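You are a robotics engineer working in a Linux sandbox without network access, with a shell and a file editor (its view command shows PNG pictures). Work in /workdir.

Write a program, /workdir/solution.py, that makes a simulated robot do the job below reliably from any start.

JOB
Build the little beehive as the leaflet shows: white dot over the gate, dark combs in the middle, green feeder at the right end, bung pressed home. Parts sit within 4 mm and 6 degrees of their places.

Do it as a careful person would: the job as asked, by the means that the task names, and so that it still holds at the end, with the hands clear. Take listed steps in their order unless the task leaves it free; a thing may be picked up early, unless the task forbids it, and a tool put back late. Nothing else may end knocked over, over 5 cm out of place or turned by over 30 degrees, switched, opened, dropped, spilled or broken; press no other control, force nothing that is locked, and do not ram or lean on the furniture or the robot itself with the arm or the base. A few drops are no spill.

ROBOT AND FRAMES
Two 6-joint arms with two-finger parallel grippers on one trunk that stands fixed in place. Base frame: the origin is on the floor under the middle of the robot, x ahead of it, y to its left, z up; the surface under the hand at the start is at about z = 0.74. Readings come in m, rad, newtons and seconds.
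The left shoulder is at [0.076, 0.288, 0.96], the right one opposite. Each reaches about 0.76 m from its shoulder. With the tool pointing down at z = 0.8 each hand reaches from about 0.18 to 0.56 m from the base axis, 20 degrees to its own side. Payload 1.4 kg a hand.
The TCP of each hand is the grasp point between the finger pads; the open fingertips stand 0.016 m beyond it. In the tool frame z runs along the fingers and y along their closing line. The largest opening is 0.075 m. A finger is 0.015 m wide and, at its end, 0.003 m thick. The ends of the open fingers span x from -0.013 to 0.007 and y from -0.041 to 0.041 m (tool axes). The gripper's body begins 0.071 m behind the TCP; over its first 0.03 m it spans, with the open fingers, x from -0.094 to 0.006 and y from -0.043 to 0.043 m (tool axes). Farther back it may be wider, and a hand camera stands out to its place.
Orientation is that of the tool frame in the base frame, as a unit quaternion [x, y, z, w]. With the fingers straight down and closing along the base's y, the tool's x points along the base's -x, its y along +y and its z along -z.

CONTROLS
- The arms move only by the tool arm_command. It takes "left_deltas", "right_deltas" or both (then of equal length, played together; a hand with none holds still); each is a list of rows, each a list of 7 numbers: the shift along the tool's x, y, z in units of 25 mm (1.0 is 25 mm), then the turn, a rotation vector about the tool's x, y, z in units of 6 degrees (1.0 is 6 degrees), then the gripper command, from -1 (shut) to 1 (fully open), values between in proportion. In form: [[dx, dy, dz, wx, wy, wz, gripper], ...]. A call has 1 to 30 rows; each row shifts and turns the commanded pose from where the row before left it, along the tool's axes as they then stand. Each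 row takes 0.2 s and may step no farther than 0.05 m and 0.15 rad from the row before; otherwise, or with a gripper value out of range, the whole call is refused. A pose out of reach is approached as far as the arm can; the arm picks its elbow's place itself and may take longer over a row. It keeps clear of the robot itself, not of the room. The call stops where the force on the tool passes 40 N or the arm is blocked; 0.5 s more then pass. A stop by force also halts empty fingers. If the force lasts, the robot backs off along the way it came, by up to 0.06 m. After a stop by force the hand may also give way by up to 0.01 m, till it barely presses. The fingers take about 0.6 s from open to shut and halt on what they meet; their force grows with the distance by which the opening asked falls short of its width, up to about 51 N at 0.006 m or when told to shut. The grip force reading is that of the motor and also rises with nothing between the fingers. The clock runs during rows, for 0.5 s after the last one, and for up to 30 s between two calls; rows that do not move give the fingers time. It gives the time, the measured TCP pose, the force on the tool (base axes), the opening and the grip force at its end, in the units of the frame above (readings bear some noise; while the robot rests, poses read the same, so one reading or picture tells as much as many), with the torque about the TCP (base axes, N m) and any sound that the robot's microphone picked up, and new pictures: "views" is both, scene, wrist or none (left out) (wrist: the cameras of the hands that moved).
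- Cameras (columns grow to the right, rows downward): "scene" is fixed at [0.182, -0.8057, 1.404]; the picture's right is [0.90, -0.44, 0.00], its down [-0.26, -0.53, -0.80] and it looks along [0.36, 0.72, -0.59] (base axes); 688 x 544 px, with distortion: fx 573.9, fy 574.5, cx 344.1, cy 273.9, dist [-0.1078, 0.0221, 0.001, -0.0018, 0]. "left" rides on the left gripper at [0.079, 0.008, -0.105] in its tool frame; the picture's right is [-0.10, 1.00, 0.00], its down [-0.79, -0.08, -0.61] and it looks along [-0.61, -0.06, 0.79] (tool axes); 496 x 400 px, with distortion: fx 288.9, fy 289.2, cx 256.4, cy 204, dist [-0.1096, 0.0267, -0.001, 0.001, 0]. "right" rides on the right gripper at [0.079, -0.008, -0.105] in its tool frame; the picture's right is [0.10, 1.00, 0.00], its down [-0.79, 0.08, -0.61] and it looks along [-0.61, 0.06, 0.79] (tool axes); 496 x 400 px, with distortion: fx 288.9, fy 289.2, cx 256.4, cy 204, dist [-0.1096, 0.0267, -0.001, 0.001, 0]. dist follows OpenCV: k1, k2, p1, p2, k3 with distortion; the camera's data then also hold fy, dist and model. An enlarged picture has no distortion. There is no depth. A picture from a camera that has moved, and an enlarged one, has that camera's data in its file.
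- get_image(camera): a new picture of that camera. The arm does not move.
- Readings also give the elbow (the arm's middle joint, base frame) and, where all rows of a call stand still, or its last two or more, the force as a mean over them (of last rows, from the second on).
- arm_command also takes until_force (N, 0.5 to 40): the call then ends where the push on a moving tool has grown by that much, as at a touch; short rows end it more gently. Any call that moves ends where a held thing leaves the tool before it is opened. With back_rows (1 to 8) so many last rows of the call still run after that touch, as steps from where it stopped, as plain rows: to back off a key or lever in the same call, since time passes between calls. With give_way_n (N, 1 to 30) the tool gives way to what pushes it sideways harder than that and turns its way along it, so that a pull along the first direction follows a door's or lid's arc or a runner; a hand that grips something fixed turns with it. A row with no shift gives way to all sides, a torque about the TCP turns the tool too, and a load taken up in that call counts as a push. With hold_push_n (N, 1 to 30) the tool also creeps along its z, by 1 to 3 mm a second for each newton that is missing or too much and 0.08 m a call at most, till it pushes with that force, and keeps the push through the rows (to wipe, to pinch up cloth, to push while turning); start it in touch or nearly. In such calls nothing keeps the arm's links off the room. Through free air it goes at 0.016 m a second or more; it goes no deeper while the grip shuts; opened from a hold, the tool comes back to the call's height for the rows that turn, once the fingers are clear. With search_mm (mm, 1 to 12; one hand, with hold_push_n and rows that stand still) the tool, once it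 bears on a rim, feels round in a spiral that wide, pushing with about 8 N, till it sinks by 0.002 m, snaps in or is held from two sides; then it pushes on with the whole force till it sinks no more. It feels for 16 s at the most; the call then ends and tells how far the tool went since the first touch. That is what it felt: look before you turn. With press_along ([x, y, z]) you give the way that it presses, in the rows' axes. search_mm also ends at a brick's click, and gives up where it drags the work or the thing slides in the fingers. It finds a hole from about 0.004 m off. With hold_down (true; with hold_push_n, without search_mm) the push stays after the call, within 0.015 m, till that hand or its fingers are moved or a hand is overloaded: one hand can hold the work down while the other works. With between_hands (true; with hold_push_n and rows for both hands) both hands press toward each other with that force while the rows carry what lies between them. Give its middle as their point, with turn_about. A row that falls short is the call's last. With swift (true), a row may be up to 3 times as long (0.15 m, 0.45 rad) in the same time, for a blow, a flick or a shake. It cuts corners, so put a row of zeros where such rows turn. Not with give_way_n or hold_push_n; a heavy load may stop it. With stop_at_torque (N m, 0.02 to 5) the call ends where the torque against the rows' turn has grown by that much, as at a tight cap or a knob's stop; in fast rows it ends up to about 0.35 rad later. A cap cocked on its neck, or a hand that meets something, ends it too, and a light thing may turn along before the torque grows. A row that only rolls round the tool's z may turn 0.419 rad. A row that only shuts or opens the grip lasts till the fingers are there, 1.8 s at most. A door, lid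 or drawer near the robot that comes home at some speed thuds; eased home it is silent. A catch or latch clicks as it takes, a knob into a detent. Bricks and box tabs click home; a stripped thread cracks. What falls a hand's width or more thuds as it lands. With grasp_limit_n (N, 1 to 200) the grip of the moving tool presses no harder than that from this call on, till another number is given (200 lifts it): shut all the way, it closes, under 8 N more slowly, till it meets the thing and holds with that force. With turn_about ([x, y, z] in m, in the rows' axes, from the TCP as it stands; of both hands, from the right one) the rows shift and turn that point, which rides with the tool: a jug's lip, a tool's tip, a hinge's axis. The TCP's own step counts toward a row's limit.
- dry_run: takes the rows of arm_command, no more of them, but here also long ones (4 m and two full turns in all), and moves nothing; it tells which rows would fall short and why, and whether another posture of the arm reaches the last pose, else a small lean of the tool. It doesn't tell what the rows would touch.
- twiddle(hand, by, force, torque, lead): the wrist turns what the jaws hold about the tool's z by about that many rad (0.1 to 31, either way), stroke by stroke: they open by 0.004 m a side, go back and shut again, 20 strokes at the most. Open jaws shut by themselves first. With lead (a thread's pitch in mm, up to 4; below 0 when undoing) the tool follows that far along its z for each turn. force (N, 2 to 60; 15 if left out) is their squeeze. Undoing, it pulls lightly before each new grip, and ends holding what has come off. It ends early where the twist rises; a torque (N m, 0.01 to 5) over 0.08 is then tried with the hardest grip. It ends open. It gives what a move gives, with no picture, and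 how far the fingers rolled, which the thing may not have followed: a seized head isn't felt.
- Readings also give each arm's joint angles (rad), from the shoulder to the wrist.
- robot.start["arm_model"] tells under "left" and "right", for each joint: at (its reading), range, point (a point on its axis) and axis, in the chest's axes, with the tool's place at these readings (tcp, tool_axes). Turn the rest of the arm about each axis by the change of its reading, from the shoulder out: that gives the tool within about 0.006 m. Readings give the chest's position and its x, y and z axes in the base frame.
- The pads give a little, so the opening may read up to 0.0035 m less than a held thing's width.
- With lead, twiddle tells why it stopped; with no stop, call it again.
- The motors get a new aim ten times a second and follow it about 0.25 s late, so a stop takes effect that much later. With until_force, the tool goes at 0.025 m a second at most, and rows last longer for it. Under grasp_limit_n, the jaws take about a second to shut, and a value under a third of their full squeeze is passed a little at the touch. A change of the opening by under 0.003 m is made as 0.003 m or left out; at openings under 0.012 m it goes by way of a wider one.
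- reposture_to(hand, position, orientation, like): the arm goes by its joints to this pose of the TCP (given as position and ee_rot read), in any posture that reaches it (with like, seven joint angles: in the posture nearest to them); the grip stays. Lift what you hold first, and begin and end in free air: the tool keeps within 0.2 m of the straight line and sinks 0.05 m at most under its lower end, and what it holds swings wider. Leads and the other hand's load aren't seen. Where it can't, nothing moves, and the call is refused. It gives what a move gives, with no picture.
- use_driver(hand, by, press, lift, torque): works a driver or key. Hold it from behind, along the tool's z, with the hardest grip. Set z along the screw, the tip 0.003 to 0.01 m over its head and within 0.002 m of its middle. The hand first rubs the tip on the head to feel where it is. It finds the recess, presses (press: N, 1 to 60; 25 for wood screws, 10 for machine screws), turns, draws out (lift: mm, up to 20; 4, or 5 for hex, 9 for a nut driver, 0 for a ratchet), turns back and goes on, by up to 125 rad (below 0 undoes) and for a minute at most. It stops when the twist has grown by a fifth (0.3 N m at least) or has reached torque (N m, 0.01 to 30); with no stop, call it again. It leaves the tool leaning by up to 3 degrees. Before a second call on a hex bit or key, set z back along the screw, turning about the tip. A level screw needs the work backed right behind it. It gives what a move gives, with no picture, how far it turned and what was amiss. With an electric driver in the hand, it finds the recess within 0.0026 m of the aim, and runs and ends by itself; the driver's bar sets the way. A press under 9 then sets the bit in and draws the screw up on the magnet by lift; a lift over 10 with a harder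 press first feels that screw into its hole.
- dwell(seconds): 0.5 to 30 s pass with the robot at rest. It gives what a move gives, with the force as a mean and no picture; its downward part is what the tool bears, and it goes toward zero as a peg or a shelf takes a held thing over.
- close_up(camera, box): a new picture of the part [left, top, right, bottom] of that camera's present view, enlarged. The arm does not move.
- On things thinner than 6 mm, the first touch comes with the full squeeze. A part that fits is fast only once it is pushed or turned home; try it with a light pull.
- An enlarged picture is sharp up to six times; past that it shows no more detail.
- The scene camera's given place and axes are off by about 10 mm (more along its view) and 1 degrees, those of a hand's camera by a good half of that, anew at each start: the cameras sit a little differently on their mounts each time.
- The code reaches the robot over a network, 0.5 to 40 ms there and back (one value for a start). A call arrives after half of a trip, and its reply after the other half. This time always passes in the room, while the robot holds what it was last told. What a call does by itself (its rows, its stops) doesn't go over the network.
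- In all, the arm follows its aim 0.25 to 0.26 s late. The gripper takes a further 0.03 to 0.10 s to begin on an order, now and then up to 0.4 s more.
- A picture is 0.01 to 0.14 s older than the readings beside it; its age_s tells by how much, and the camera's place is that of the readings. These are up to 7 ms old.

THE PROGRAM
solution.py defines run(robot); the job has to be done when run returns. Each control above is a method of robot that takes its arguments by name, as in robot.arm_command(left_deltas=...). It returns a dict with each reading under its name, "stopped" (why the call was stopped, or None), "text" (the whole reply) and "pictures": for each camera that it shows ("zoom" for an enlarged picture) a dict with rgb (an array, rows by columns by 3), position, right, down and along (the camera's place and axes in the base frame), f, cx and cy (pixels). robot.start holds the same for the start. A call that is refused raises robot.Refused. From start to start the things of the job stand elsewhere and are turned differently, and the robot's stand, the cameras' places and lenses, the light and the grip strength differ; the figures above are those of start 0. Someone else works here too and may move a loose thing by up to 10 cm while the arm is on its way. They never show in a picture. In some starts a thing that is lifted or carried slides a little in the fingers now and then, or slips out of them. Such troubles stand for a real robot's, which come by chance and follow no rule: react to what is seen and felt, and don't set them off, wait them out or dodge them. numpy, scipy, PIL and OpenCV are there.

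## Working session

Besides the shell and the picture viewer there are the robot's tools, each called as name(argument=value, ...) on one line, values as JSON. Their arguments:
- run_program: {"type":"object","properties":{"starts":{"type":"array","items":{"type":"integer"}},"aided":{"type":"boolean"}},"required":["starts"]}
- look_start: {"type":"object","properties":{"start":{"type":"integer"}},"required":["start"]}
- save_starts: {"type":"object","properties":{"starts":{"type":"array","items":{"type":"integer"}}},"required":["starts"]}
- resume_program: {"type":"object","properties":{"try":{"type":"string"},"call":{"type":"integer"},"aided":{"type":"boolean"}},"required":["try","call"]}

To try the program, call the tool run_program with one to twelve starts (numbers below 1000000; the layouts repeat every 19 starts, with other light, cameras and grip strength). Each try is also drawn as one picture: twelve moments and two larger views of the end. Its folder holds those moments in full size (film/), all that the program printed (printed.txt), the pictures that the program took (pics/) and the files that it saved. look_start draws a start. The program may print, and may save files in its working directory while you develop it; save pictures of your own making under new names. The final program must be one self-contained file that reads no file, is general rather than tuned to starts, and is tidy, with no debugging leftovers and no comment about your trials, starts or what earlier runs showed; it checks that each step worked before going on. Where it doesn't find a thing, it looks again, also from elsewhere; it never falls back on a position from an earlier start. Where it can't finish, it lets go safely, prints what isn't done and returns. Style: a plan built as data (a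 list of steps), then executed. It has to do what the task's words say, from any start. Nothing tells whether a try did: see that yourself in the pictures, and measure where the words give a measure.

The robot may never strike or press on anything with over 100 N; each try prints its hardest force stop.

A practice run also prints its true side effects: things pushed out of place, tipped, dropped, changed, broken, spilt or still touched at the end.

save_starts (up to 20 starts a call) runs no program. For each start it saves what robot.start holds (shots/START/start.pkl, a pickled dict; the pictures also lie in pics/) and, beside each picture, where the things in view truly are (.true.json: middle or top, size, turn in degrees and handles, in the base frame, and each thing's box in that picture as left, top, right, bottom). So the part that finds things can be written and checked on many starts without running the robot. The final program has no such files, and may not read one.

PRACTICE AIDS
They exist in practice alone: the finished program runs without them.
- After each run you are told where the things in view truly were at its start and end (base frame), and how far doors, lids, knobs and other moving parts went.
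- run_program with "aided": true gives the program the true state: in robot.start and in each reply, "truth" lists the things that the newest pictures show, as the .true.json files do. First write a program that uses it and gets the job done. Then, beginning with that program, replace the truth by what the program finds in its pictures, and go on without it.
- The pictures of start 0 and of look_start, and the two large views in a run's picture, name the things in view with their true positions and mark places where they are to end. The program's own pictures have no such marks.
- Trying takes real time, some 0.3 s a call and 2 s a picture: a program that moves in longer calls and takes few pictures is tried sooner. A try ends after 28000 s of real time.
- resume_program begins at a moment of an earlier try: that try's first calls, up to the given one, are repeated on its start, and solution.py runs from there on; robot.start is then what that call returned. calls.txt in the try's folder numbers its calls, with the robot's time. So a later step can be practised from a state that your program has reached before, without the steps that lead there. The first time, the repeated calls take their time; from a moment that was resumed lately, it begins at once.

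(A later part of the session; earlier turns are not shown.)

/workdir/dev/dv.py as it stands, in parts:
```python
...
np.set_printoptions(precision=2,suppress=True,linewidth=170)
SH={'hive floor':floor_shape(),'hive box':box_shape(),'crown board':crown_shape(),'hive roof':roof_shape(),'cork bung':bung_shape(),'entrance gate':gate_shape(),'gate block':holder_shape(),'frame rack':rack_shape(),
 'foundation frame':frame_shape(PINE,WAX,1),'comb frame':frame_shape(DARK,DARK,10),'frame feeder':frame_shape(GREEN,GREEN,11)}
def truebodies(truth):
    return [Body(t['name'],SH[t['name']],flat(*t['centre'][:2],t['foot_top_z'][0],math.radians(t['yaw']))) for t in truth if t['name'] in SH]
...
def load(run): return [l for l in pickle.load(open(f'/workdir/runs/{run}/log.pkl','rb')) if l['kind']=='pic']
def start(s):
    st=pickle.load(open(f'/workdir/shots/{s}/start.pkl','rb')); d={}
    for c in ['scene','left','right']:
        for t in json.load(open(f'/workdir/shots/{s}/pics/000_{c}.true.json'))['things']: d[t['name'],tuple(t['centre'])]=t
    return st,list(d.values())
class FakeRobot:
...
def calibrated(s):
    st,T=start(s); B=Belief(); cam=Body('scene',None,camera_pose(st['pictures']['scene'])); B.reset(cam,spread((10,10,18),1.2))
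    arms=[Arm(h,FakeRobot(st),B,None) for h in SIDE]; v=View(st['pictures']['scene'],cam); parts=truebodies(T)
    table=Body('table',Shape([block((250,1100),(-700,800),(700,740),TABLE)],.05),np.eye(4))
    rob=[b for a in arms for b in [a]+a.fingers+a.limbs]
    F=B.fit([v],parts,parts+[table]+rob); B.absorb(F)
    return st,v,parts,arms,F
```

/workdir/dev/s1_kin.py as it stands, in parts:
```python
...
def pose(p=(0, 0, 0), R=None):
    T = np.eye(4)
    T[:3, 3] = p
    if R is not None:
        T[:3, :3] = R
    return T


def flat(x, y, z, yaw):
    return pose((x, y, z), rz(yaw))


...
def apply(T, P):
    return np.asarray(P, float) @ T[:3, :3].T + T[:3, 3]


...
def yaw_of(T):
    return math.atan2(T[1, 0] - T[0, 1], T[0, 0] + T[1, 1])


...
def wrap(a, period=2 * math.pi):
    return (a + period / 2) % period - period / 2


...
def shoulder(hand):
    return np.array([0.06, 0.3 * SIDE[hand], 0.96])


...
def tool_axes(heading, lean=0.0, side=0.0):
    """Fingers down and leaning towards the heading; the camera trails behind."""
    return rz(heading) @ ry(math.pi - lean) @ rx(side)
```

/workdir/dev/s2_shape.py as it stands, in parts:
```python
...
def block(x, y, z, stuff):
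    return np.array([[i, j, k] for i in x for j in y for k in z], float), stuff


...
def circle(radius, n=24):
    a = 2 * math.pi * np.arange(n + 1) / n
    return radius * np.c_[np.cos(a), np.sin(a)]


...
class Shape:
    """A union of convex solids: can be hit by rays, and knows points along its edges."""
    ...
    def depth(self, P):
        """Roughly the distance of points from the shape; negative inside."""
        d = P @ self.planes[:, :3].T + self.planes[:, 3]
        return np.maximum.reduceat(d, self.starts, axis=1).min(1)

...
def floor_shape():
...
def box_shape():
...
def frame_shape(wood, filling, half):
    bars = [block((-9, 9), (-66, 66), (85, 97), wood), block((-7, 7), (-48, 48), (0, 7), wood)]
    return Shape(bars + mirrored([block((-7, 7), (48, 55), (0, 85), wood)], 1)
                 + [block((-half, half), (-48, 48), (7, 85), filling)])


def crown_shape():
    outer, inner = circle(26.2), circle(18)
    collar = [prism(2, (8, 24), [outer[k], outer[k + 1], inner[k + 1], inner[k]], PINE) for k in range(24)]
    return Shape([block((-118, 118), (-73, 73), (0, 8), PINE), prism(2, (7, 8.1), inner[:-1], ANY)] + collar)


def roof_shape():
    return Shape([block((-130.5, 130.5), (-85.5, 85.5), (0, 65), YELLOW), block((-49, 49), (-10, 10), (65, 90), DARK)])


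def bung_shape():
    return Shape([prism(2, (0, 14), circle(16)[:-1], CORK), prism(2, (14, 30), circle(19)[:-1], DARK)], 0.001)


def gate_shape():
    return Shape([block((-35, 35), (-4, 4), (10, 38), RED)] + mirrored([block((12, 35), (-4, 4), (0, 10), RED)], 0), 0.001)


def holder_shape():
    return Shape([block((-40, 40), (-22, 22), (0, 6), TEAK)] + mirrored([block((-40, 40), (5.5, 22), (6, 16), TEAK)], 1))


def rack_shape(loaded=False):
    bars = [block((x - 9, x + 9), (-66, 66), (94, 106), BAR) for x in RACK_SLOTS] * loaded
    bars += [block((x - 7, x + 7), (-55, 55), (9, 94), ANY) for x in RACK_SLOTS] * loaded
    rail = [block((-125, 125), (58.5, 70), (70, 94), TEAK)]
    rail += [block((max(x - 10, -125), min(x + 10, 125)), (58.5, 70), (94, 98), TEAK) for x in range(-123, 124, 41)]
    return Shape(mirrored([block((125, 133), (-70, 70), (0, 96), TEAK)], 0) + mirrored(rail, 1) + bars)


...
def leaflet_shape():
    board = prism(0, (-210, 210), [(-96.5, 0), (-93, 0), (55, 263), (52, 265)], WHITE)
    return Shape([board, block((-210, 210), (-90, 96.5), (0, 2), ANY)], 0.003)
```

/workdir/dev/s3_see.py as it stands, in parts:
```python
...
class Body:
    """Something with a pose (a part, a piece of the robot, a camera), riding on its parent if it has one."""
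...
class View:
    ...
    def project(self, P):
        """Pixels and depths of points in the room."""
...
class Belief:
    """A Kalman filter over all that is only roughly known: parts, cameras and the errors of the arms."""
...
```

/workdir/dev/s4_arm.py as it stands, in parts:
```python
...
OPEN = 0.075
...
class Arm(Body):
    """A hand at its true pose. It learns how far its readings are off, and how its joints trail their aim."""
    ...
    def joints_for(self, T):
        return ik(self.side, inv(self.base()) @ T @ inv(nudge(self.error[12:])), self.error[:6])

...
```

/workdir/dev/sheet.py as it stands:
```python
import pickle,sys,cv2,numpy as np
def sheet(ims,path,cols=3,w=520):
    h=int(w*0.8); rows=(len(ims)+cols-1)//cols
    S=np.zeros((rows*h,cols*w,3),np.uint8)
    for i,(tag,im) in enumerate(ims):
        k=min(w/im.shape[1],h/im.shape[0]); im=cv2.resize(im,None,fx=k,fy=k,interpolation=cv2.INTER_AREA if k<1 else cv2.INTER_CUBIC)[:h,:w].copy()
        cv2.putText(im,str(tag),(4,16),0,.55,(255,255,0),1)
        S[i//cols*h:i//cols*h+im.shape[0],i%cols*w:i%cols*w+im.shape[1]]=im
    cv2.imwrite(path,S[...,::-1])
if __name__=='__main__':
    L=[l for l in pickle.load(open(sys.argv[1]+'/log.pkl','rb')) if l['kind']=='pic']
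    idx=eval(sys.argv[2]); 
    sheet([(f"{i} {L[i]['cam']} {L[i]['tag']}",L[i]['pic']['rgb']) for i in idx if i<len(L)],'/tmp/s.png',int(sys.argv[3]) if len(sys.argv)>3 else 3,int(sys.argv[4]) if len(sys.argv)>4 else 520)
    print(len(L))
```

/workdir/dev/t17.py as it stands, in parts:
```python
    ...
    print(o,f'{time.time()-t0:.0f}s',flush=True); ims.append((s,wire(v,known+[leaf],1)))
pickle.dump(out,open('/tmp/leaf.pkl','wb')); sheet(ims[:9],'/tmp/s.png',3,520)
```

```bash
cd /workdir/dev; cat > t18.py <<'E'
from dv import *
ims=[]
for s in (3,10,11,8,7,9):
    st,v,parts,arms,F=calibrated(s)
    x=np.arange(1.2,-.3,-.003); y=np.arange(.95,-.95,-.003)
    P=np.stack([*np.meshgrid(x,y,indexing='ij'),np.full((len(x),len(y)),.74)],-1)
    im=cv2.remap(v.rgb,*v.project(P)[0].astype(np.float32).transpose(2,0,1),cv2.INTER_LINEAR)
    for xx in np.arange(0,1.2,.2): r=int((1.2-xx)/.003); im[r,::3]=(255,0,255); cv2.putText(im,f'{xx:.1f}',(0,r),0,.4,(255,255,0))
    for yy in np.arange(-.8,.9,.2): c=int((.95-yy)/.003); im[::3,c]=(255,0,255); cv2.putText(im,f'{yy:.1f}',(c,490),0,.4,(255,255,0))
    ims.append((s,im))
sheet(ims,'/tmp/s.png',3,560)
E
python3 t18.py
```

```text
(no output)
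```

View /tmp/s.png

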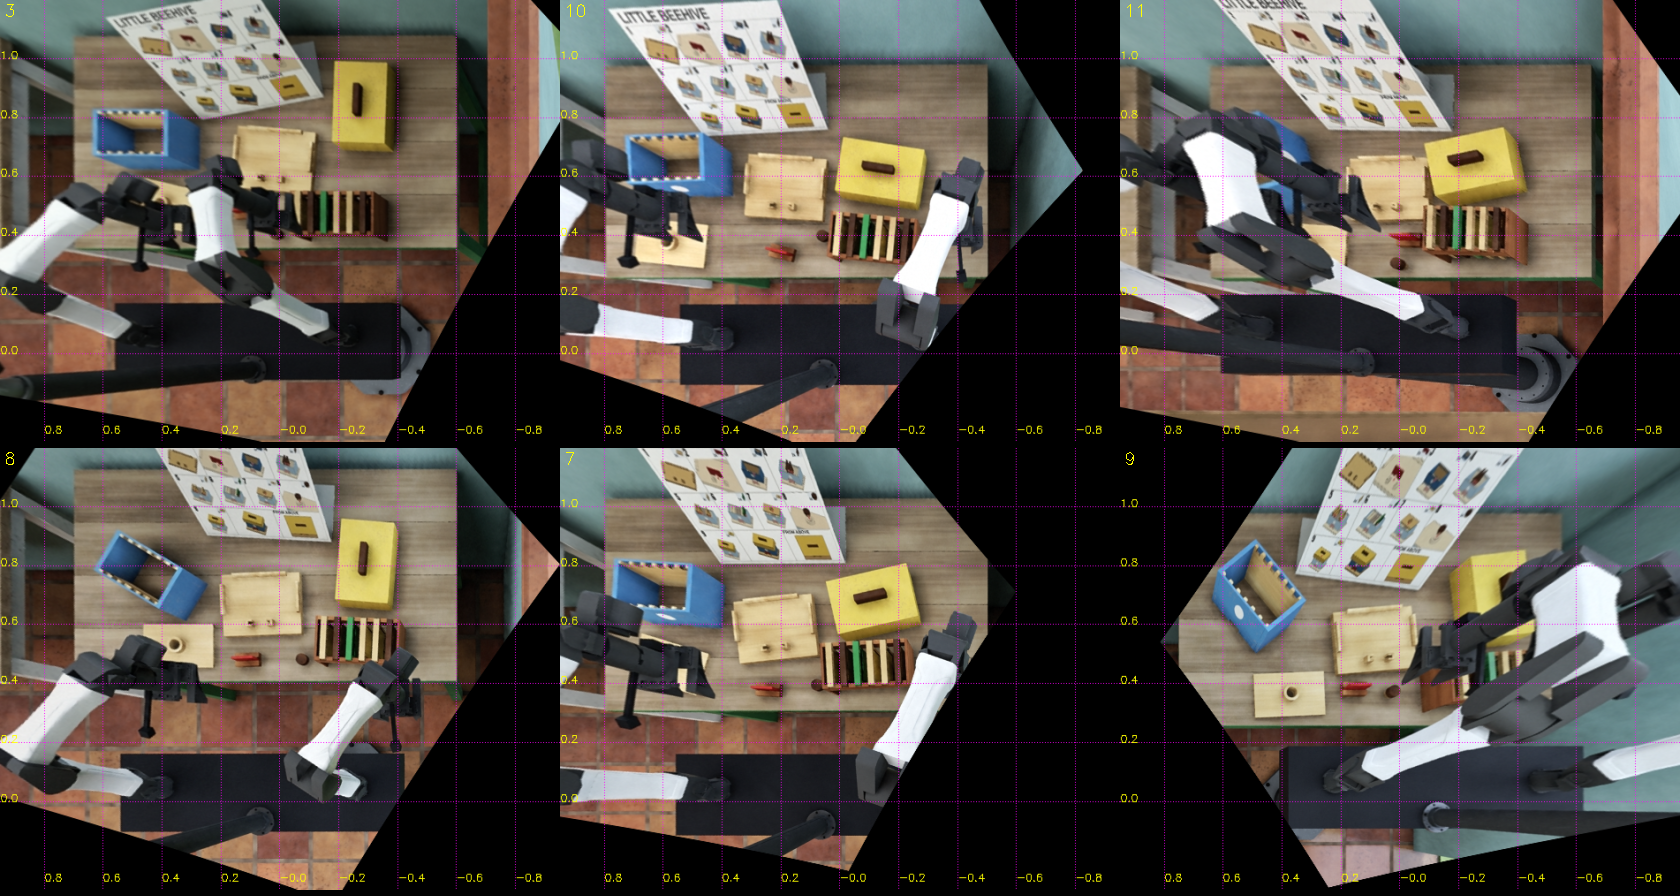

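```bash
cd /workdir/dev; cat > s6_plan.py <<'E'
from s5_find import *  #dev

# ---------------------------------------------------------------- the parts, and how to hold them

LEANS = (12, 25, 35, 45, 54, 62, 70)
ROUND = range(0, 360, 20)
LIFT, SLIDE = False, True


def hand_spheres(opening):
    """Centres and padded radii of spheres that cover a hand, and how much each one's clearance counts."""
    body = [(87, 0, -115, 25), (-44, 0, -120, 33), (-44, 0, -165, 36), (-44, 0, -225, 42)]
    body += [(x, 0, -114, 13) for x in (5, 30, 55)] + [(x, y, -78, 17) for x in (-82, -44, -7) for y in (-29, 0, 29)]
    finger = [(-55, 13, -50, 9), (0, 13, -50, 9), (-38, 8, -30, 6.5), (2, 8, -30, 6.5)]
    tip = [(-22, 3.3, -12, 3.3), (5, 3.3, -12, 3.3), (-13, 2.5, 0, 2.5), (5, 2.5, 0, 2.5), (-3.5, 1.5, 14, 1.5), (5.4, 1.5, 14, 1.5)]
    rows = np.array(body + [(x, s * (y + 500 * opening), z, r) for x, y, z, r in finger + tip for s in (-1, 1)]) / 1000
    is_tip = rows[:, 2] > -0.02
    return rows[:, :3], rows[:, 3] + np.where(is_tip, -0.003, 0.004), np.where(is_tip, 2.0, 1.0)


_, RADII, COUNTS = hand_spheres(0)
TIPS = COUNTS > 1


def distances(P, bodies, far=0.07):
    """How far points are from the nearest body, up to `far`."""
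    flat_P = P.reshape(-1, 3)
    d = np.full(len(flat_P), far)
    low = np.nonzero(flat_P[:, 2] < max([apply(b.T, b.shape.corners)[:, 2].max() for b in bodies] + [-9]) + far)[0]
    x, y, z = flat_P[low].T.copy()
    for body in bodies:
        box = apply(body.T, body.shape.corners)
        (x0, y0, z0), (x1, y1, z1) = box.min(0) - far, box.max(0) + far
        near = low[(x > x0) & (x < x1) & (y > y0) & (y < y1) & (z > z0) & (z < z1)]
        for chunk in np.array_split(near, len(near) // 20000 + 1) if len(near) else ():
            d[chunk] = np.minimum(d[chunk], body.shape.depth(apply(inv(body.T), flat_P[chunk])))
    return d.reshape(P.shape[:-1])


def carried(T, P):
    """Points (..., n, 3) that ride on poses (..., 4, 4)."""
    return P @ np.swapaxes(T[..., :3, :3], -1, -2) + T[..., None, :3, 3]


def raised(T, height):
    T = T.copy()
    T[..., 2, 3] += height
    return T


def crowding(clear):
    """The cost of passing this close to something."""
    return np.where(clear < 0, np.inf, 2.5 * np.maximum(1 - clear / 0.014, 0) ** 2)


class Kind:
    """A sort of part: its shape, how many ways round it looks the same, its weight, and its grasps.

    Each spot is (point, headings, width, opening, cost, whether the part may only be slid), in mm and degrees.
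    """

    def __init__(self, shape, turns=1, weight=0.0, rise=0.03, spots=(), passable=False, skews=()):
        self.shape, self.turns, self.weight, self.rise, self.skews = shape, turns, weight, rise, skews
        size = shape.hi - shape.lo
        grid = [np.linspace(a, b, int(n / 0.022) + 2) for a, b, n in zip(shape.lo, shape.hi, size)]
        P = np.stack(np.meshgrid(*grid), -1).reshape(-1, 3)
        self.skin = P[((P == shape.lo) | (P == shape.hi)).any(1)]
        rows = [(pose(np.array(point) / 1000, tool_axes(math.radians(heading), math.radians(lean))), width / 1000,
                 opening / 1000, cost + (lean / 48) ** 2, slide)
                for point, headings, width, opening, cost, slide in spots for heading in headings for lean in LEANS]
        if rows:
            G, width, opening, cost, slide = (np.array(column) for column in zip(*rows))
            spheres = np.array([hand_spheres(each)[0] for each in opening])
            P = carried(G, spheres)
            own = np.min([distances(P + UP * h, [Body("", shape, np.eye(4))]) for h in (0, 0.02, 0.045)], 0) - RADII
            cost = cost + crowding(own[:, RADII > 0.013].min(1))
            ok = np.isfinite(cost)
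            self.G, self.width, self.opening, self.cost, self.slide, self.spheres, P = (
                each[ok] for each in (G, width, opening, cost, slide, spheres, P))
            apart = np.array([(np.linalg.norm(p[:, None] - P[:, None], axis=3) - RADII - RADII[:, None]).min((1, 2))
                              for p in P]) if passable else None
            self.clash = None if apart is None else crowding(0.5 * (apart - 0.016))

    def copies(self, T):
        """The poses in which the part looks the same."""
        return np.array([T @ flat(0, 0, 0, 2 * math.pi * k / self.turns) for k in range(self.turns)])


def frame_kind(wood, filling, half):
    width = max(18, 2 * half)
    spots = [((0, y, 99), (h,), width, width + 12, (y / 36) ** 2, LIFT)
             for h in (90, -90) for y in np.sign(h) * np.array([-42, -28, -14, 0, 20])]
    return Kind(frame_shape(wood, filling, half), 2, 0.8, 0.11, spots, passable=True)


def make_kinds():
    posts = [((x, -68, 36), (0, 90, 180, 270), 20, 42, 0, LIFT) for x in (-34, 34)]
    rails = [((x, 96.6, 36), (0, 180), 11, 34, 1, SLIDE) for x in (-70, 0, 70)]
    rails += [((x, y, 36), (90, 270), 11, 34, 1, SLIDE) for x in (-124.8, 124.8) for y in (-15, 50)]
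    walls = [((x, y, 100), (0, 180), 14, 40, (x / 40) ** 2, LIFT) for x in (-68, -34, 0, 34, 68) for y in (-66, 66)]
    walls += [((x, y, 98), (90, 270), 14, 40, 3 + abs(y) / 20, LIFT) for x in (-111, 111) for y in (-30, 0, 30)]
    return {
        "floor": Kind(floor_shape(), 1, 3.5, 0.025, posts + rails),
        "gate": Kind(gate_shape(), 2, 0.2, 0.035, [((x, 0, 36), (0, 180), 8, 32, abs(x) / 8, LIFT) for x in (-12, 0, 12)]),
        "box": Kind(box_shape(), 1, 4.5, 0.05, walls),
        "comb": frame_kind(DARK, DARK, 10),
        "foundation": frame_kind(PINE, WAX, 1),
        "feeder": frame_kind(GREEN, GREEN, 11),
        "crown board": Kind(crown_shape(), 2, 1.3, 0.03, [((0, 0, 27), ROUND, 52, 75, 0, LIFT)]),
        "bung": Kind(bung_shape(), len(ROUND), 0.2, 0.04, [((0, 0, 32), ROUND, 38, 64, 0, LIFT)]),
        "roof": Kind(roof_shape(), 2, 3.5, 0.075, [((x, 0, 85), (0, 180), 20, 46, (x / 30) ** 2, LIFT) for x in (-32, -16, 0, 16, 32)],
                     passable=True, skews=(15, 30, 45)),
        "rack": Kind(rack_shape(), 2), "gate block": Kind(holder_shape(), 2), "leaflet": Kind(leaflet_shape())}


class Part(Body):
    def __init__(self, name, kind, T):
        super().__init__(name, kind.shape, T)
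        self.kind = kind


# ---------------------------------------------------------------- planning

HANDS = tuple(SIDE)
REGRASP, HANDOVER = 9.0, 6.0


def spacing(T, shape, bodies):
    """The least gap, seen from above, between a shape's outline at poses (..., 4, 4) and the bodies' outlines."""
    mine = carried(T, shape.corners)[..., :2]
    least = np.full(T.shape[:-2], 1.0)
    for body in bodies:
        theirs = apply(body.T, body.shape.corners)[:, :2]
        axes = np.concatenate([np.broadcast_to(body.T[:2, :3], T[..., :2, :3].shape), T[..., :2, :3]], -1)
        axes = axes / np.maximum(np.linalg.norm(axes, axis=-2, keepdims=True), 0.3)
        a, b = mine @ axes, theirs @ axes
        apart = np.maximum(a.min(-2) - b.max(-2), b.min(-2) - a.max(-2))
        least = np.minimum(least, np.where(np.linalg.norm(axes, axis=-2) > 0.9, apart, -1).max(-1))
    return least


def level_poses(x, y, z, yaw):
    x, y, z, yaw = np.broadcast_arrays(x, y, z, yaw)
    T = np.tile(np.eye(4), x.shape + (1, 1))
    T[..., 0, 0], T[..., 0, 1], T[..., 1, 0], T[..., 1, 1] = np.cos(yaw), -np.sin(yaw), np.sin(yaw), np.cos(yaw)
    T[..., :3, 3] = np.stack([x, y, z], -1)
    return T


class Planner:
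    """Chooses grasps, resting places on the way and the hive's site, from what the arms can reach."""

    def __init__(self, arms, room, parts):
        self.arms, self.room, self.parts, self.rng = arms, room, parts, np.random.default_rng(0)
        corners = np.vstack([apply(part.T, part.shape.corners)[:, :2] for part in parts])
        self.table = ConvexHull(corners).equations

    def others(self, part):
        return [other for other in self.parts if other is not part and other.parent is None]

    def on_table(self, T, shape):
        """Whether the shape keeps to the area that the things stood on at first, which is surely table."""
        P = carried(T, shape.corners)[..., :2]
        return (P @ self.table[:, :2].T + self.table[:, 2]).max((-1, -2)) < 0.02

    def holding(self, kind, stations, bodies, rise, itself=(), spheres=None):
        """The cost [station, hand, grasp] of holding a part at each station, and of lifting it straight up."""
        T = (stations[:, None] if stations.ndim == 3 else stations) @ kind.G
        cost = np.empty((len(T), 2, len(kind.G)))
        for h, hand in enumerate(HANDS):
            margin = self.arms[hand].joints_for(T)[1]
            ok = margin > 0.07
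            margin[ok] = np.minimum(margin[ok], self.arms[hand].joints_for(raised(T[ok], max(rise, 0.04)))[1] + 0.02)
            cost[:, h] = np.where(margin > 0.07, 3 * np.maximum(1 - margin / 0.3, 0) ** 2, np.inf)
        s, g = np.nonzero(np.isfinite(cost).any(1))
        P = carried(T[s, g], kind.spheres[g] if spheres is None else spheres)
        d = np.minimum(distances(P, bodies), distances(P + 0.035 * UP, bodies))
        d = np.minimum(d, np.where(RADII > 0.013, distances(P, itself), 1.0))
        cost[s, :, g] += crowding(((d - RADII) * COUNTS).min(1))[:, None]
        return cost + kind.cost / 2

    def slidable(self, start, stations, shape, bodies):
        """Whether a part can be slid straight from its pose to each station."""
        t = np.linspace(0.15, 0.85, 6)[:, None]
        turn = wrap(np.arctan2(stations[:, 1, 0], stations[:, 0, 0]) - yaw_of(start))
        p = start[:3, 3] + t[..., None] * (stations[:, :3, 3] - start[:3, 3])
        way = level_poses(p[..., 0], p[..., 1], TABLE_Z, yaw_of(start) + t * turn)
        return (spacing(way, shape, bodies) > min(0.004, spacing(start, shape, bodies))).all(0)

    def picking(self, part, starts):
        """The cost [hand, grasp] of taking a part, and the turn by which the closing fingers are to set it straight."""
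        kind, others = part.kind, self.others(part)
        cost = self.holding(kind, starts, others + self.room, kind.rise).min(0)
        skew = np.zeros(cost.shape)
        for angle in np.radians([s * a for a in kind.skews for s in (-1, 1)]):
            turned = np.array([[start @ pose(p) @ flat(0, 0, 0, angle) @ pose(-p) for p in kind.G[:, :3, 3]] for start in starts])
            wide = self.holding(kind, turned, others + self.room, kind.rise, [part], hand_spheres(OPEN)[0])
            room = spacing(turned, kind.shape, others)[:, None]
            wide = (wide + np.where(room > -0.012, 200 * np.maximum(0.008 - room, 0), np.inf)).min(0) + 2 + 6 * abs(angle)
            cost, skew = np.minimum(cost, wide), np.where(wide < cost, angle, skew)
        return cost, skew

    def table_stations(self, part, count):
        """Free places on the table near a part, upright."""
        n = 6000
        x, y = (part.T[:2, 3] + self.rng.normal(size=(n, 2)) * self.rng.uniform(0.02, 0.16, (n, 1))).T
        T = level_poses(x, y, TABLE_Z, self.rng.uniform(0, 2 * math.pi, n))
        return T[self.on_table(T, part.shape) & (spacing(T, part.shape, self.others(part)) > 0.02)][:count]

    def air_stations(self, part):
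        """Places between the two arms where a part may change hands."""
        T = level_poses(*np.meshgrid((0.35, 0.4, 0.45), (-0.06, 0, 0.06), (0.87, 0.92, 0.96), np.radians(range(0, 360, 20))))
        T = T.reshape(-1, 4, 4)
        return T[distances(carried(T, part.kind.skin), self.others(part) + self.room).min(1) > 0.04]

    def ways(self, part, starts, far):
        """All ways of coming to hold a part: rounds of (cost [hand, grasp], the moves that lead to each)."""
        kind, others = part.kind, self.others(part)
        cost, skew = self.picking(part, starts)
        rounds = [(cost, lambda h, g: [("take", HANDS[h], g, skew[h, g])])]
        if not far:
            return rounds
        table = self.table_stations(part, 260)
        at_table = self.holding(kind, table, others + self.room, kind.rise)
        stuck = np.where(kind.slide & ~self.slidable(part.T, table, kind.shape, others)[:, None], np.inf, 0)[:, None]
        moved = 8 * np.linalg.norm(table[:, :2, 3] - part.T[:2, 3], axis=1)

        def regrasp(cost, moves, extra):
            down = (cost + at_table + extra).reshape(len(table), -1)
            up = (down.min(1) + moved + REGRASP)[:, None, None] + at_table

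            def trace(h, g):
                s = up[:, h, g].argmin()
                return moves(*np.unravel_index(down[s].argmin(), cost.shape)) + [("put", table[s]), ("take", HANDS[h], g, 0)]
            return up.min(0), trace

        def handover(cost, moves):
            across = (cost + at_air)[:, ::-1, :, None] + kind.clash + at_air[:, :, None, :] + HANDOVER

            def trace(h, g):
                s, first = np.unravel_index(across[:, h, :, g].argmin(), across[:, h, :, g].shape)
                return moves(1 - h, first) + [("pass", air[s], HANDS[h], g)]
            return across.min((0, 2)), trace

        if len(table):
            rounds.append(regrasp(*rounds[0], stuck))
            rounds.append(regrasp(*rounds[1], 0.0))
        if kind.clash is not None:
            air = self.air_stations(part)
            at_air = self.holding(kind, air, others + self.room, 0.0)
            rounds += [handover(*each) for each in rounds] if len(air) else []
        return rounds

    def route(self, part, goal):
        """The cheapest list of moves that brings a part to its goal, or None."""
        kind, others = part.kind, self.others(part)
        goals = kind.copies(goal)
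        placing = self.holding(kind, goals, others + self.room, kind.rise)
        stuck = np.where(kind.slide & ~self.slidable(part.T, goals, kind.shape, others)[:, None], np.inf, 0)[:, None]
        for far in (False, True):
            rounds = self.ways(part, part.T[None], far)
            total = np.array([cost + placing + (stuck if k == 0 else 0) for k, (cost, _) in enumerate(rounds)])
            if total.min() < (np.inf if far else REGRASP):
                k, s, h, g = np.unravel_index(total.argmin(), total.shape)
                self.last = total.min()  #dev
                return rounds[k][1](h, g) + [("put", goals[s])]
        return None

    def site(self, jobs):
        """Where to build: the pose of the floor from which all (part, place on the floor) are easiest to do."""
        floor = jobs[0][0]
        n = 60000
        sites = level_poses(self.rng.uniform(0.42, 0.76, n), self.rng.uniform(-0.15, 0.3, n), TABLE_Z, self.rng.uniform(-math.pi, math.pi, n))
        sites = np.concatenate([floor.T[None], sites[self.on_table(sites, floor.shape)]])
        room = spacing(sites, floor.shape, self.others(floor))
        free = np.nonzero((room > 0.008) | (np.arange(len(sites)) == 0))[0][:900]
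        sites, total = sites[free], 3 * np.maximum(1 - room[free] / 0.03, 0) ** 2
        built, waiting, held = [], self.others(floor), {}
        self.detail = {}  #dev
        for part, place in jobs:
            kind, waiting = part.kind, [other for other in waiting if other is not part]
            if part.name not in held:
                rounds = self.ways(part, kind.copies(part.T), kind.clash is not None or kind.turns == 1)
                held[part.name] = [cost for cost, _ in rounds]
            direct, cost = held[part.name][0], np.min(held[part.name][1:] + [held[part.name][0] + 30], 0)
            cost = np.where(np.isfinite(cost), cost, 60.0)
            P = carried(place @ kind.G, kind.spheres)
            inside = crowding(((distances(P, built) - RADII) * COUNTS).min(1))
            placing = self.holding(kind, sites @ place, waiting + self.room, kind.rise) + inside
            stuck = kind.slide & ~self.slidable(part.T, sites, kind.shape, waiting)[:, None] if part is floor else False
            each = (np.minimum(direct + np.where(stuck, np.inf, 0)[..., None, :] if part is floor else direct, cost) + placing).min((1, 2))
            each[0] *= 1.0 if part is not floor else 0.0 if np.isfinite(each[0]) else 1.0
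            each[0] = 0.0 if part is floor else each[0]
            total = total + np.minimum(each, 200)
            self.detail[part.name + str(len(built))] = each  #dev
            built.append(Body("", part.shape, place))
        self.best, self.room_left = total.argmin(), room[free][total.argmin()]  #dev
        return sites[total.argmin()]
E
cat > t19.py <<'E'
from dv import *
from s6_plan import *
t0=time.time(); K=make_kinds(); print('kinds',time.time()-t0,{k:len(v.G) for k,v in K.items() if hasattr(v,'G')})
NM={'hive floor':'floor','hive box':'box','crown board':'crown board','hive roof':'roof','cork bung':'bung','entrance gate':'gate','gate block':'gate block','frame rack':'rack','foundation frame':'foundation','comb frame':'comb','frame feeder':'feeder'}
leaf=pickle.load(open('/tmp/leaf.pkl','rb')); leaf[6]=flat(.88,.1,.74,-1.57)
ROOM=[Body('table',Shape([block((250,1150),(-650,800),(600,740),TABLE)],.5),np.eye(4)),Body('beam',Shape([block((-100,170),(-420,420),(800,925),BLACK),block((-300,1200),(-800,-630),(0,1200),ANY)],.5),np.eye(4))]
def slot(k): return flat(.034*(k-3.5),.017,.028,0)
PL=[('floor',np.eye(4)),('gate',flat(0,-.068,.016,0)),('box',flat(0,.017,.016,0)),('comb',slot(3)),('comb',slot(4)),('foundation',slot(1)),('foundation',slot(2)),('foundation',slot(5)),('feeder',slot(6)),('crown board',flat(0,.017,.126,0)),('bung',flat(0,.017,.136,0)),('roof',flat(0,.017,.11,0))]
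def world(s):
    st,T=start(s); B=Belief(); arms={h:Arm(h,FakeRobot(st),B,None) for h in SIDE}
    parts=[Part(NM[b.name],K[NM[b.name]],b.T) for b in truebodies(T)]+[Part('leaflet',K['leaflet'],leaf[s])]
    P=Planner(arms,ROOM,parts); pool=list(parts); jobs=[]
    for n,pl in PL:
        c=[p for p in pool if p.name==n]
        if c: pool.remove(c[0]); jobs.append((c[0],pl))
        else: print('missing',n)
    return P,jobs
def fm(T): return f'({T[0,3]*100:.0f},{T[1,3]*100:.0f},{math.degrees(yaw_of(T)):.0f})'
def show(part,r):
    if r is None: return 'NONE'
    k=part.kind; o=''
    def gr(h,g): return f"{h[0]}{math.degrees(math.acos(-k.G[g][2,2])):.0f}{'s' if k.slide[g] else ''}"
    for m in r:
        if m[0]=='take': o+=gr(m[1],m[2])+(f'~{math.degrees(m[3]):.0f}' if m[3] else '')
        if m[0]=='put': o+='>'
        if m[0]=='pass': o+='='+gr(m[2],m[3])
    return o
if __name__=='__main__':
  for s in eval(sys.argv[1]):
    t0=time.time(); P,jobs=world(s); site=P.site(jobs); t1=time.time()
    o=f'{s} {fm(jobs[0][0].T)}->{fm(site)} room {P.room_left*1e3:.0f} |'
    for p,pl in jobs:
        r=P.route(p,site@pl); o+=f' {p.name[:2]}:{show(p,r)}'+(f'{P.last:.0f}' if r else ''); p.T=site@pl
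    print(o,f'{t1-t0:.0f}+{time.time()-t1:.0f}s',flush=True)
E
export OMP_NUM_THREADS=1 OPENBLAS_NUM_THREADS=1; (python3 t19.py "range(0,19,2)" > /tmp/a.txt 2>&1 & python3 t19.py "range(1,19,2)" > /tmp/b.txt 2>&1; wait); cat /tmp/a.txt /tmp/b.txt
```

```text
kinds 0.6584656238555908 {'floor': 116, 'gate': 42, 'box': 168, 'comb': 70, 'foundation': 70, 'feeder': 70, 'crown board': 96, 'bung': 126, 'roof': 48}
0 (61,1,-86)->(56,-4,-102) room 10 | fl:l25>0 ga:r12>0 bo:l54>2 co:r45>1 co:r45>1 fo:l62>3 fo:r54>3 fo:r35>1 fe:r35>3 cr:l45>1 bu:r35>1 ro:r45~15>r54>18 7+0s
2 (62,6,-80)->(54,1,-95) room 16 | fl:l25>0 ga:l12>0 bo:l54>4 co:r45>2 co:r45>1 fo:l54>3 fo:r54>3 fo:r35>1 fe:r35>3 cr:l35>1 bu:l35>1 ro:r70~-15>9 7+0s
4 (67,0,98)->(59,5,128) room 19 | fl:l25s>1 ga:l45>1 bo:l62>6 co:r45>1 co:r45>1 fo:r45>3 fo:r45>1 fo:r45>1 fe:r45>4 cr:l35>1 bu:l35>1 ro:NONE 6+0s
6 (62,4,-83)->(59,16,117) room 8 | fl:l35>l35>12 ga:l45>3 bo:l45>l54>15 co:l62>3 co:r54>5 fo:l54>3 fo:r54>4 fo:r62>6 fe:r45=l62>13 cr:l25>0 bu:l25>0 ro:r54~15=l45>16 6+1s
8 (66,5,-88)->(63,-2,130) room 11 | fl:l35>l45>11 ga:l54>4 bo:l45>l54>18 co:r45>1 co:r45>1 fo:r54>3 fo:r45>2 fo:r45>1 fe:r54>4 cr:l45>2 bu:r45>1 ro:r70~-15=l54>17 5+1s
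10 (56,18,-94)->(51,20,-114) room 22 | fl:l12>0 ga:l12>0 bo:l25>1 co:l25>0 co:l62>6 fo:l25>2 fo:l45>1 fo:l54>2 fe:l35>3 cr:l12>0 bu:l25>2 ro:r62>3 8+0s
12 (66,0,87)->(60,8,118) room 15 | fl:l25s>1 ga:l45>4 bo:l45>2 co:r54>2 co:r54>2 fo:r54>3 fo:r45>2 fo:r54>2 fe:r54>4 cr:l35>1 bu:l35>1 ro:r70=l45>12 6+0s
14 (55,5,-86)->(52,5,97) room 11 | fl:l25>l35>10 ga:l45>1 bo:l45>3 co:r35>1 co:r45>1 fo:r25>2 fo:r35>1 fo:r45>1 fe:r12>l35>14 cr:l25>0 bu:l25>0 ro:r62~-15>7 9+1s
16 (70,10,-96)->(66,3,-114) room 13 | fl:l45>1 ga:l12>r45>11 bo:l62>l62>18 co:l62>5 co:r45=l54>11 fo:l54>3 fo:r45=l54>11 fo:r45=l54>11 fe:r62>4 cr:NONE bu:l54>5 ro:NONE 5+2s
18 (65,-1,167)->(57,7,113) room 17 | fl:l35>1 ga:l45>2 bo:l54>2 co:r45>1 co:r45>1 fo:r45>2 fo:r45>1 fo:r45>1 fe:r54>4 cr:l35>1 bu:l35>1 ro:r62~15=l45>15 6+1s
kinds 0.6517198085784912 {'floor': 116, 'gate': 42, 'box': 168, 'comb': 70, 'foundation': 70, 'feeder': 70, 'crown board': 96, 'bung': 126, 'roof': 48}
1 (57,-2,9)->(51,-3,-95) room 11 | fl:r25>1 ga:l12>0 bo:l25>l25>11 co:r35>1 co:r35>1 fo:r54>3 fo:r45>1 fo:r25>0 fe:r12>5 cr:l35>1 bu:r25>0 ro:r45>4 9+1s
3 (65,1,-95)->(63,1,45) room 26 | fl:r45>l25s>14 ga:l12>r54>13 bo:l45>4 co:l62>3 co:r45=l45>11 fo:l54>3 fo:r45=l45>11 fo:r54=l45>11 fe:r45=l54>13 cr:l45>1 bu:l45>1 ro:r70>3 6+2s
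5 (62,5,-88)->(56,7,102) room 9 | fl:l45>l45>14 ga:l12>l54>15 bo:l12>l54>12 co:r45>1 co:r45>2 fo:r35>2 fo:r45>1 fo:r54>2 fe:r54=l45>13 cr:l25>0 bu:l35>1 ro:r45=l54>11 8+2s
7 (58,21,-84)->(55,21,109) room 15 | fl:l12>l25>9 ga:l35>1 bo:l62>2 co:l35>1 co:r62>7 fo:l35>2 fo:l54>2 fo:l62>4 fe:l54>4 cr:l25>0 bu:l25>1 ro:l70~15>8 7+1s
9 (54,10,-85)->(52,6,76) room 9 | fl:l12>l25>10 ga:r45>3 bo:l45>2 co:l45>1 co:r54>5 fo:l35>2 fo:r35>1 fo:r45=l54>11 fe:l62>4 cr:l25>0 bu:l35>1 ro:r45>2 8+1s
11 (55,2,-89)->(52,1,96) room 17 | fl:l25>l45>10 ga:l45>3 bo:l54>4 co:r35>1 co:r35>1 fo:r25>2 fo:r25>0 fo:r45>1 fe:r45>6 cr:l25>0 bu:l25>0 ro:r45~15=l62>15 9+1s
13 (60,-1,-16)->(56,-8,153) room 10 | fl:l35>r45>11 ga:l45>1 bo:l54>5 co:r35>1 co:r35>1 fo:r54>3 fo:r45>1 fo:r25>0 fe:r35>3 cr:l45>1 bu:r45>1 ro:r70~-15>8 8+1s
15 (60,6,167)->(52,10,110) room 15 | fl:l25>0 ga:l25>0 bo:l45>l35>15 co:r45>1 co:r45>1 fo:r35>2 fo:r35>1 fo:r45>1 fe:r62=l35>13 cr:l25>0 bu:l54>4 ro:r45~-45=l62>23 8+1s
17 (67,0,85)->(62,-2,-36) room 11 | fl:r35s>l35s>13 ga:l45>1 bo:l45>2 co:r54>2 co:r62>4 fo:r45>2 fo:r45>1 fo:r62>3 fe:r62>6 cr:NONE bu:r54>4 ro:NONE 6+1s
```

```bash
cd /workdir/dev; cat > t20.py <<'E'
from t19 import *
def draw(P,extra=(),S=2.2):
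    im=np.full((int(850/S),int(1400/S),3),255,np.uint8)
    def px(p): return np.c_[(0.75-p[:,1])*1000/S,(1.05-p[:,0])*1000/S].astype(np.int32)
    for b,col in [(p,(0,0,0)) for p in P.parts]+list(extra):
        c=px(apply(b.T,b.shape.corners)); cv2.polylines(im,[cv2.convexHull(c)],True,col,1)
        if b.name in('floor','box'): cv2.circle(im,tuple(px(apply(b.T,[[0,-.068,0]]))[0]),4,col,-1)
    for h in SIDE:
        for r in (.6,.7): cv2.circle(im,tuple(px(shoulder(h)[None])[0]),int(r*1000/S),(0,160,0),1)
    return im
if __name__=='__main__':
  ims=[]
  for s in eval(sys.argv[1]):
    P,jobs=world(s); site=P.site(jobs)
    print(s,fm(site),{k:(round(float(v[P.best]),1),round(float(v.min()),1)) for k,v in P.detail.items()})
    roof=jobs[-1][0]; c,sk=P.picking(roof,roof.T[None]); print('  roof pick',c.min(),len(P.detail['roof11']))
    ims.append((s,draw(P,[(Body('floor',K['floor'].shape,site),(255,0,0))])))
  sheet(ims,'/tmp/s.png',2,640)
E
python3 t20.py "[4,16,17,3]"
```

```text
kinds 0.6914563179016113 {'floor': 116, 'gate': 42, 'box': 168, 'comb': 70, 'foundation': 70, 'feeder': 70, 'crown board': 96, 'bung': 126, 'roof': 48}
4 (59,5,128) {'floor0': (1.3, 0.0), 'gate1': (0.9, 0.3), 'box2': (5.7, 2.5), 'comb3': (1.2, 1.0), 'comb4': (1.2, 1.1), 'foundation5': (2.8, 2.2), 'foundation6': (1.2, 1.1), 'foundation7': (1.1, 1.1), 'feeder8': (inf, inf), 'crown board9': (0.5, 0.5), 'bung10': (0.6, 0.5), 'roof11': (60.5, 60.5)}
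  roof pick inf 900
16 (66,3,-114) {'floor0': (1.0, 0.0), 'gate1': (61.1, 0.9), 'box2': (17.3, 2.6), 'comb3': (5.3, 3.1), 'comb4': (5.3, 2.5), 'foundation5': (3.7, 2.8), 'foundation6': (3.2, 2.4), 'foundation7': (3.2, 2.5), 'feeder8': (inf, inf), 'crown board9': (60.8, 0.9), 'bung10': (4.5, 0.9), 'roof11': (62.3, 61.2)}
  roof pick inf 703
17 (62,-2,-36) {'floor0': (12.6, 0.0), 'gate1': (0.9, 0.7), 'box2': (1.6, 1.6), 'comb3': (1.8, 1.0), 'comb4': (4.4, 1.1), 'foundation5': (2.3, 1.8), 'foundation6': (1.5, 1.1), 'foundation7': (4.5, 1.1), 'feeder8': (inf, inf), 'crown board9': (60.6, 0.9), 'bung10': (3.7, 0.5), 'roof11': (61.2, 60.5)}
  roof pick inf 900
3 (63,1,45) {'floor0': (13.0, 0.0), 'gate1': (2.7, 0.3), 'box2': (3.9, 3.9), 'comb3': (3.1, 1.0), 'comb4': (3.8, 1.1), 'foundation5': (2.6, 2.2), 'foundation6': (1.5, 1.1), 'foundation7': (2.5, 1.1), 'feeder8': (inf, inf), 'crown board9': (0.9, 0.5), 'bung10': (0.9, 0.5), 'roof11': (3.4, 3.4)}
  roof pick 1.7208654348277928 900
```

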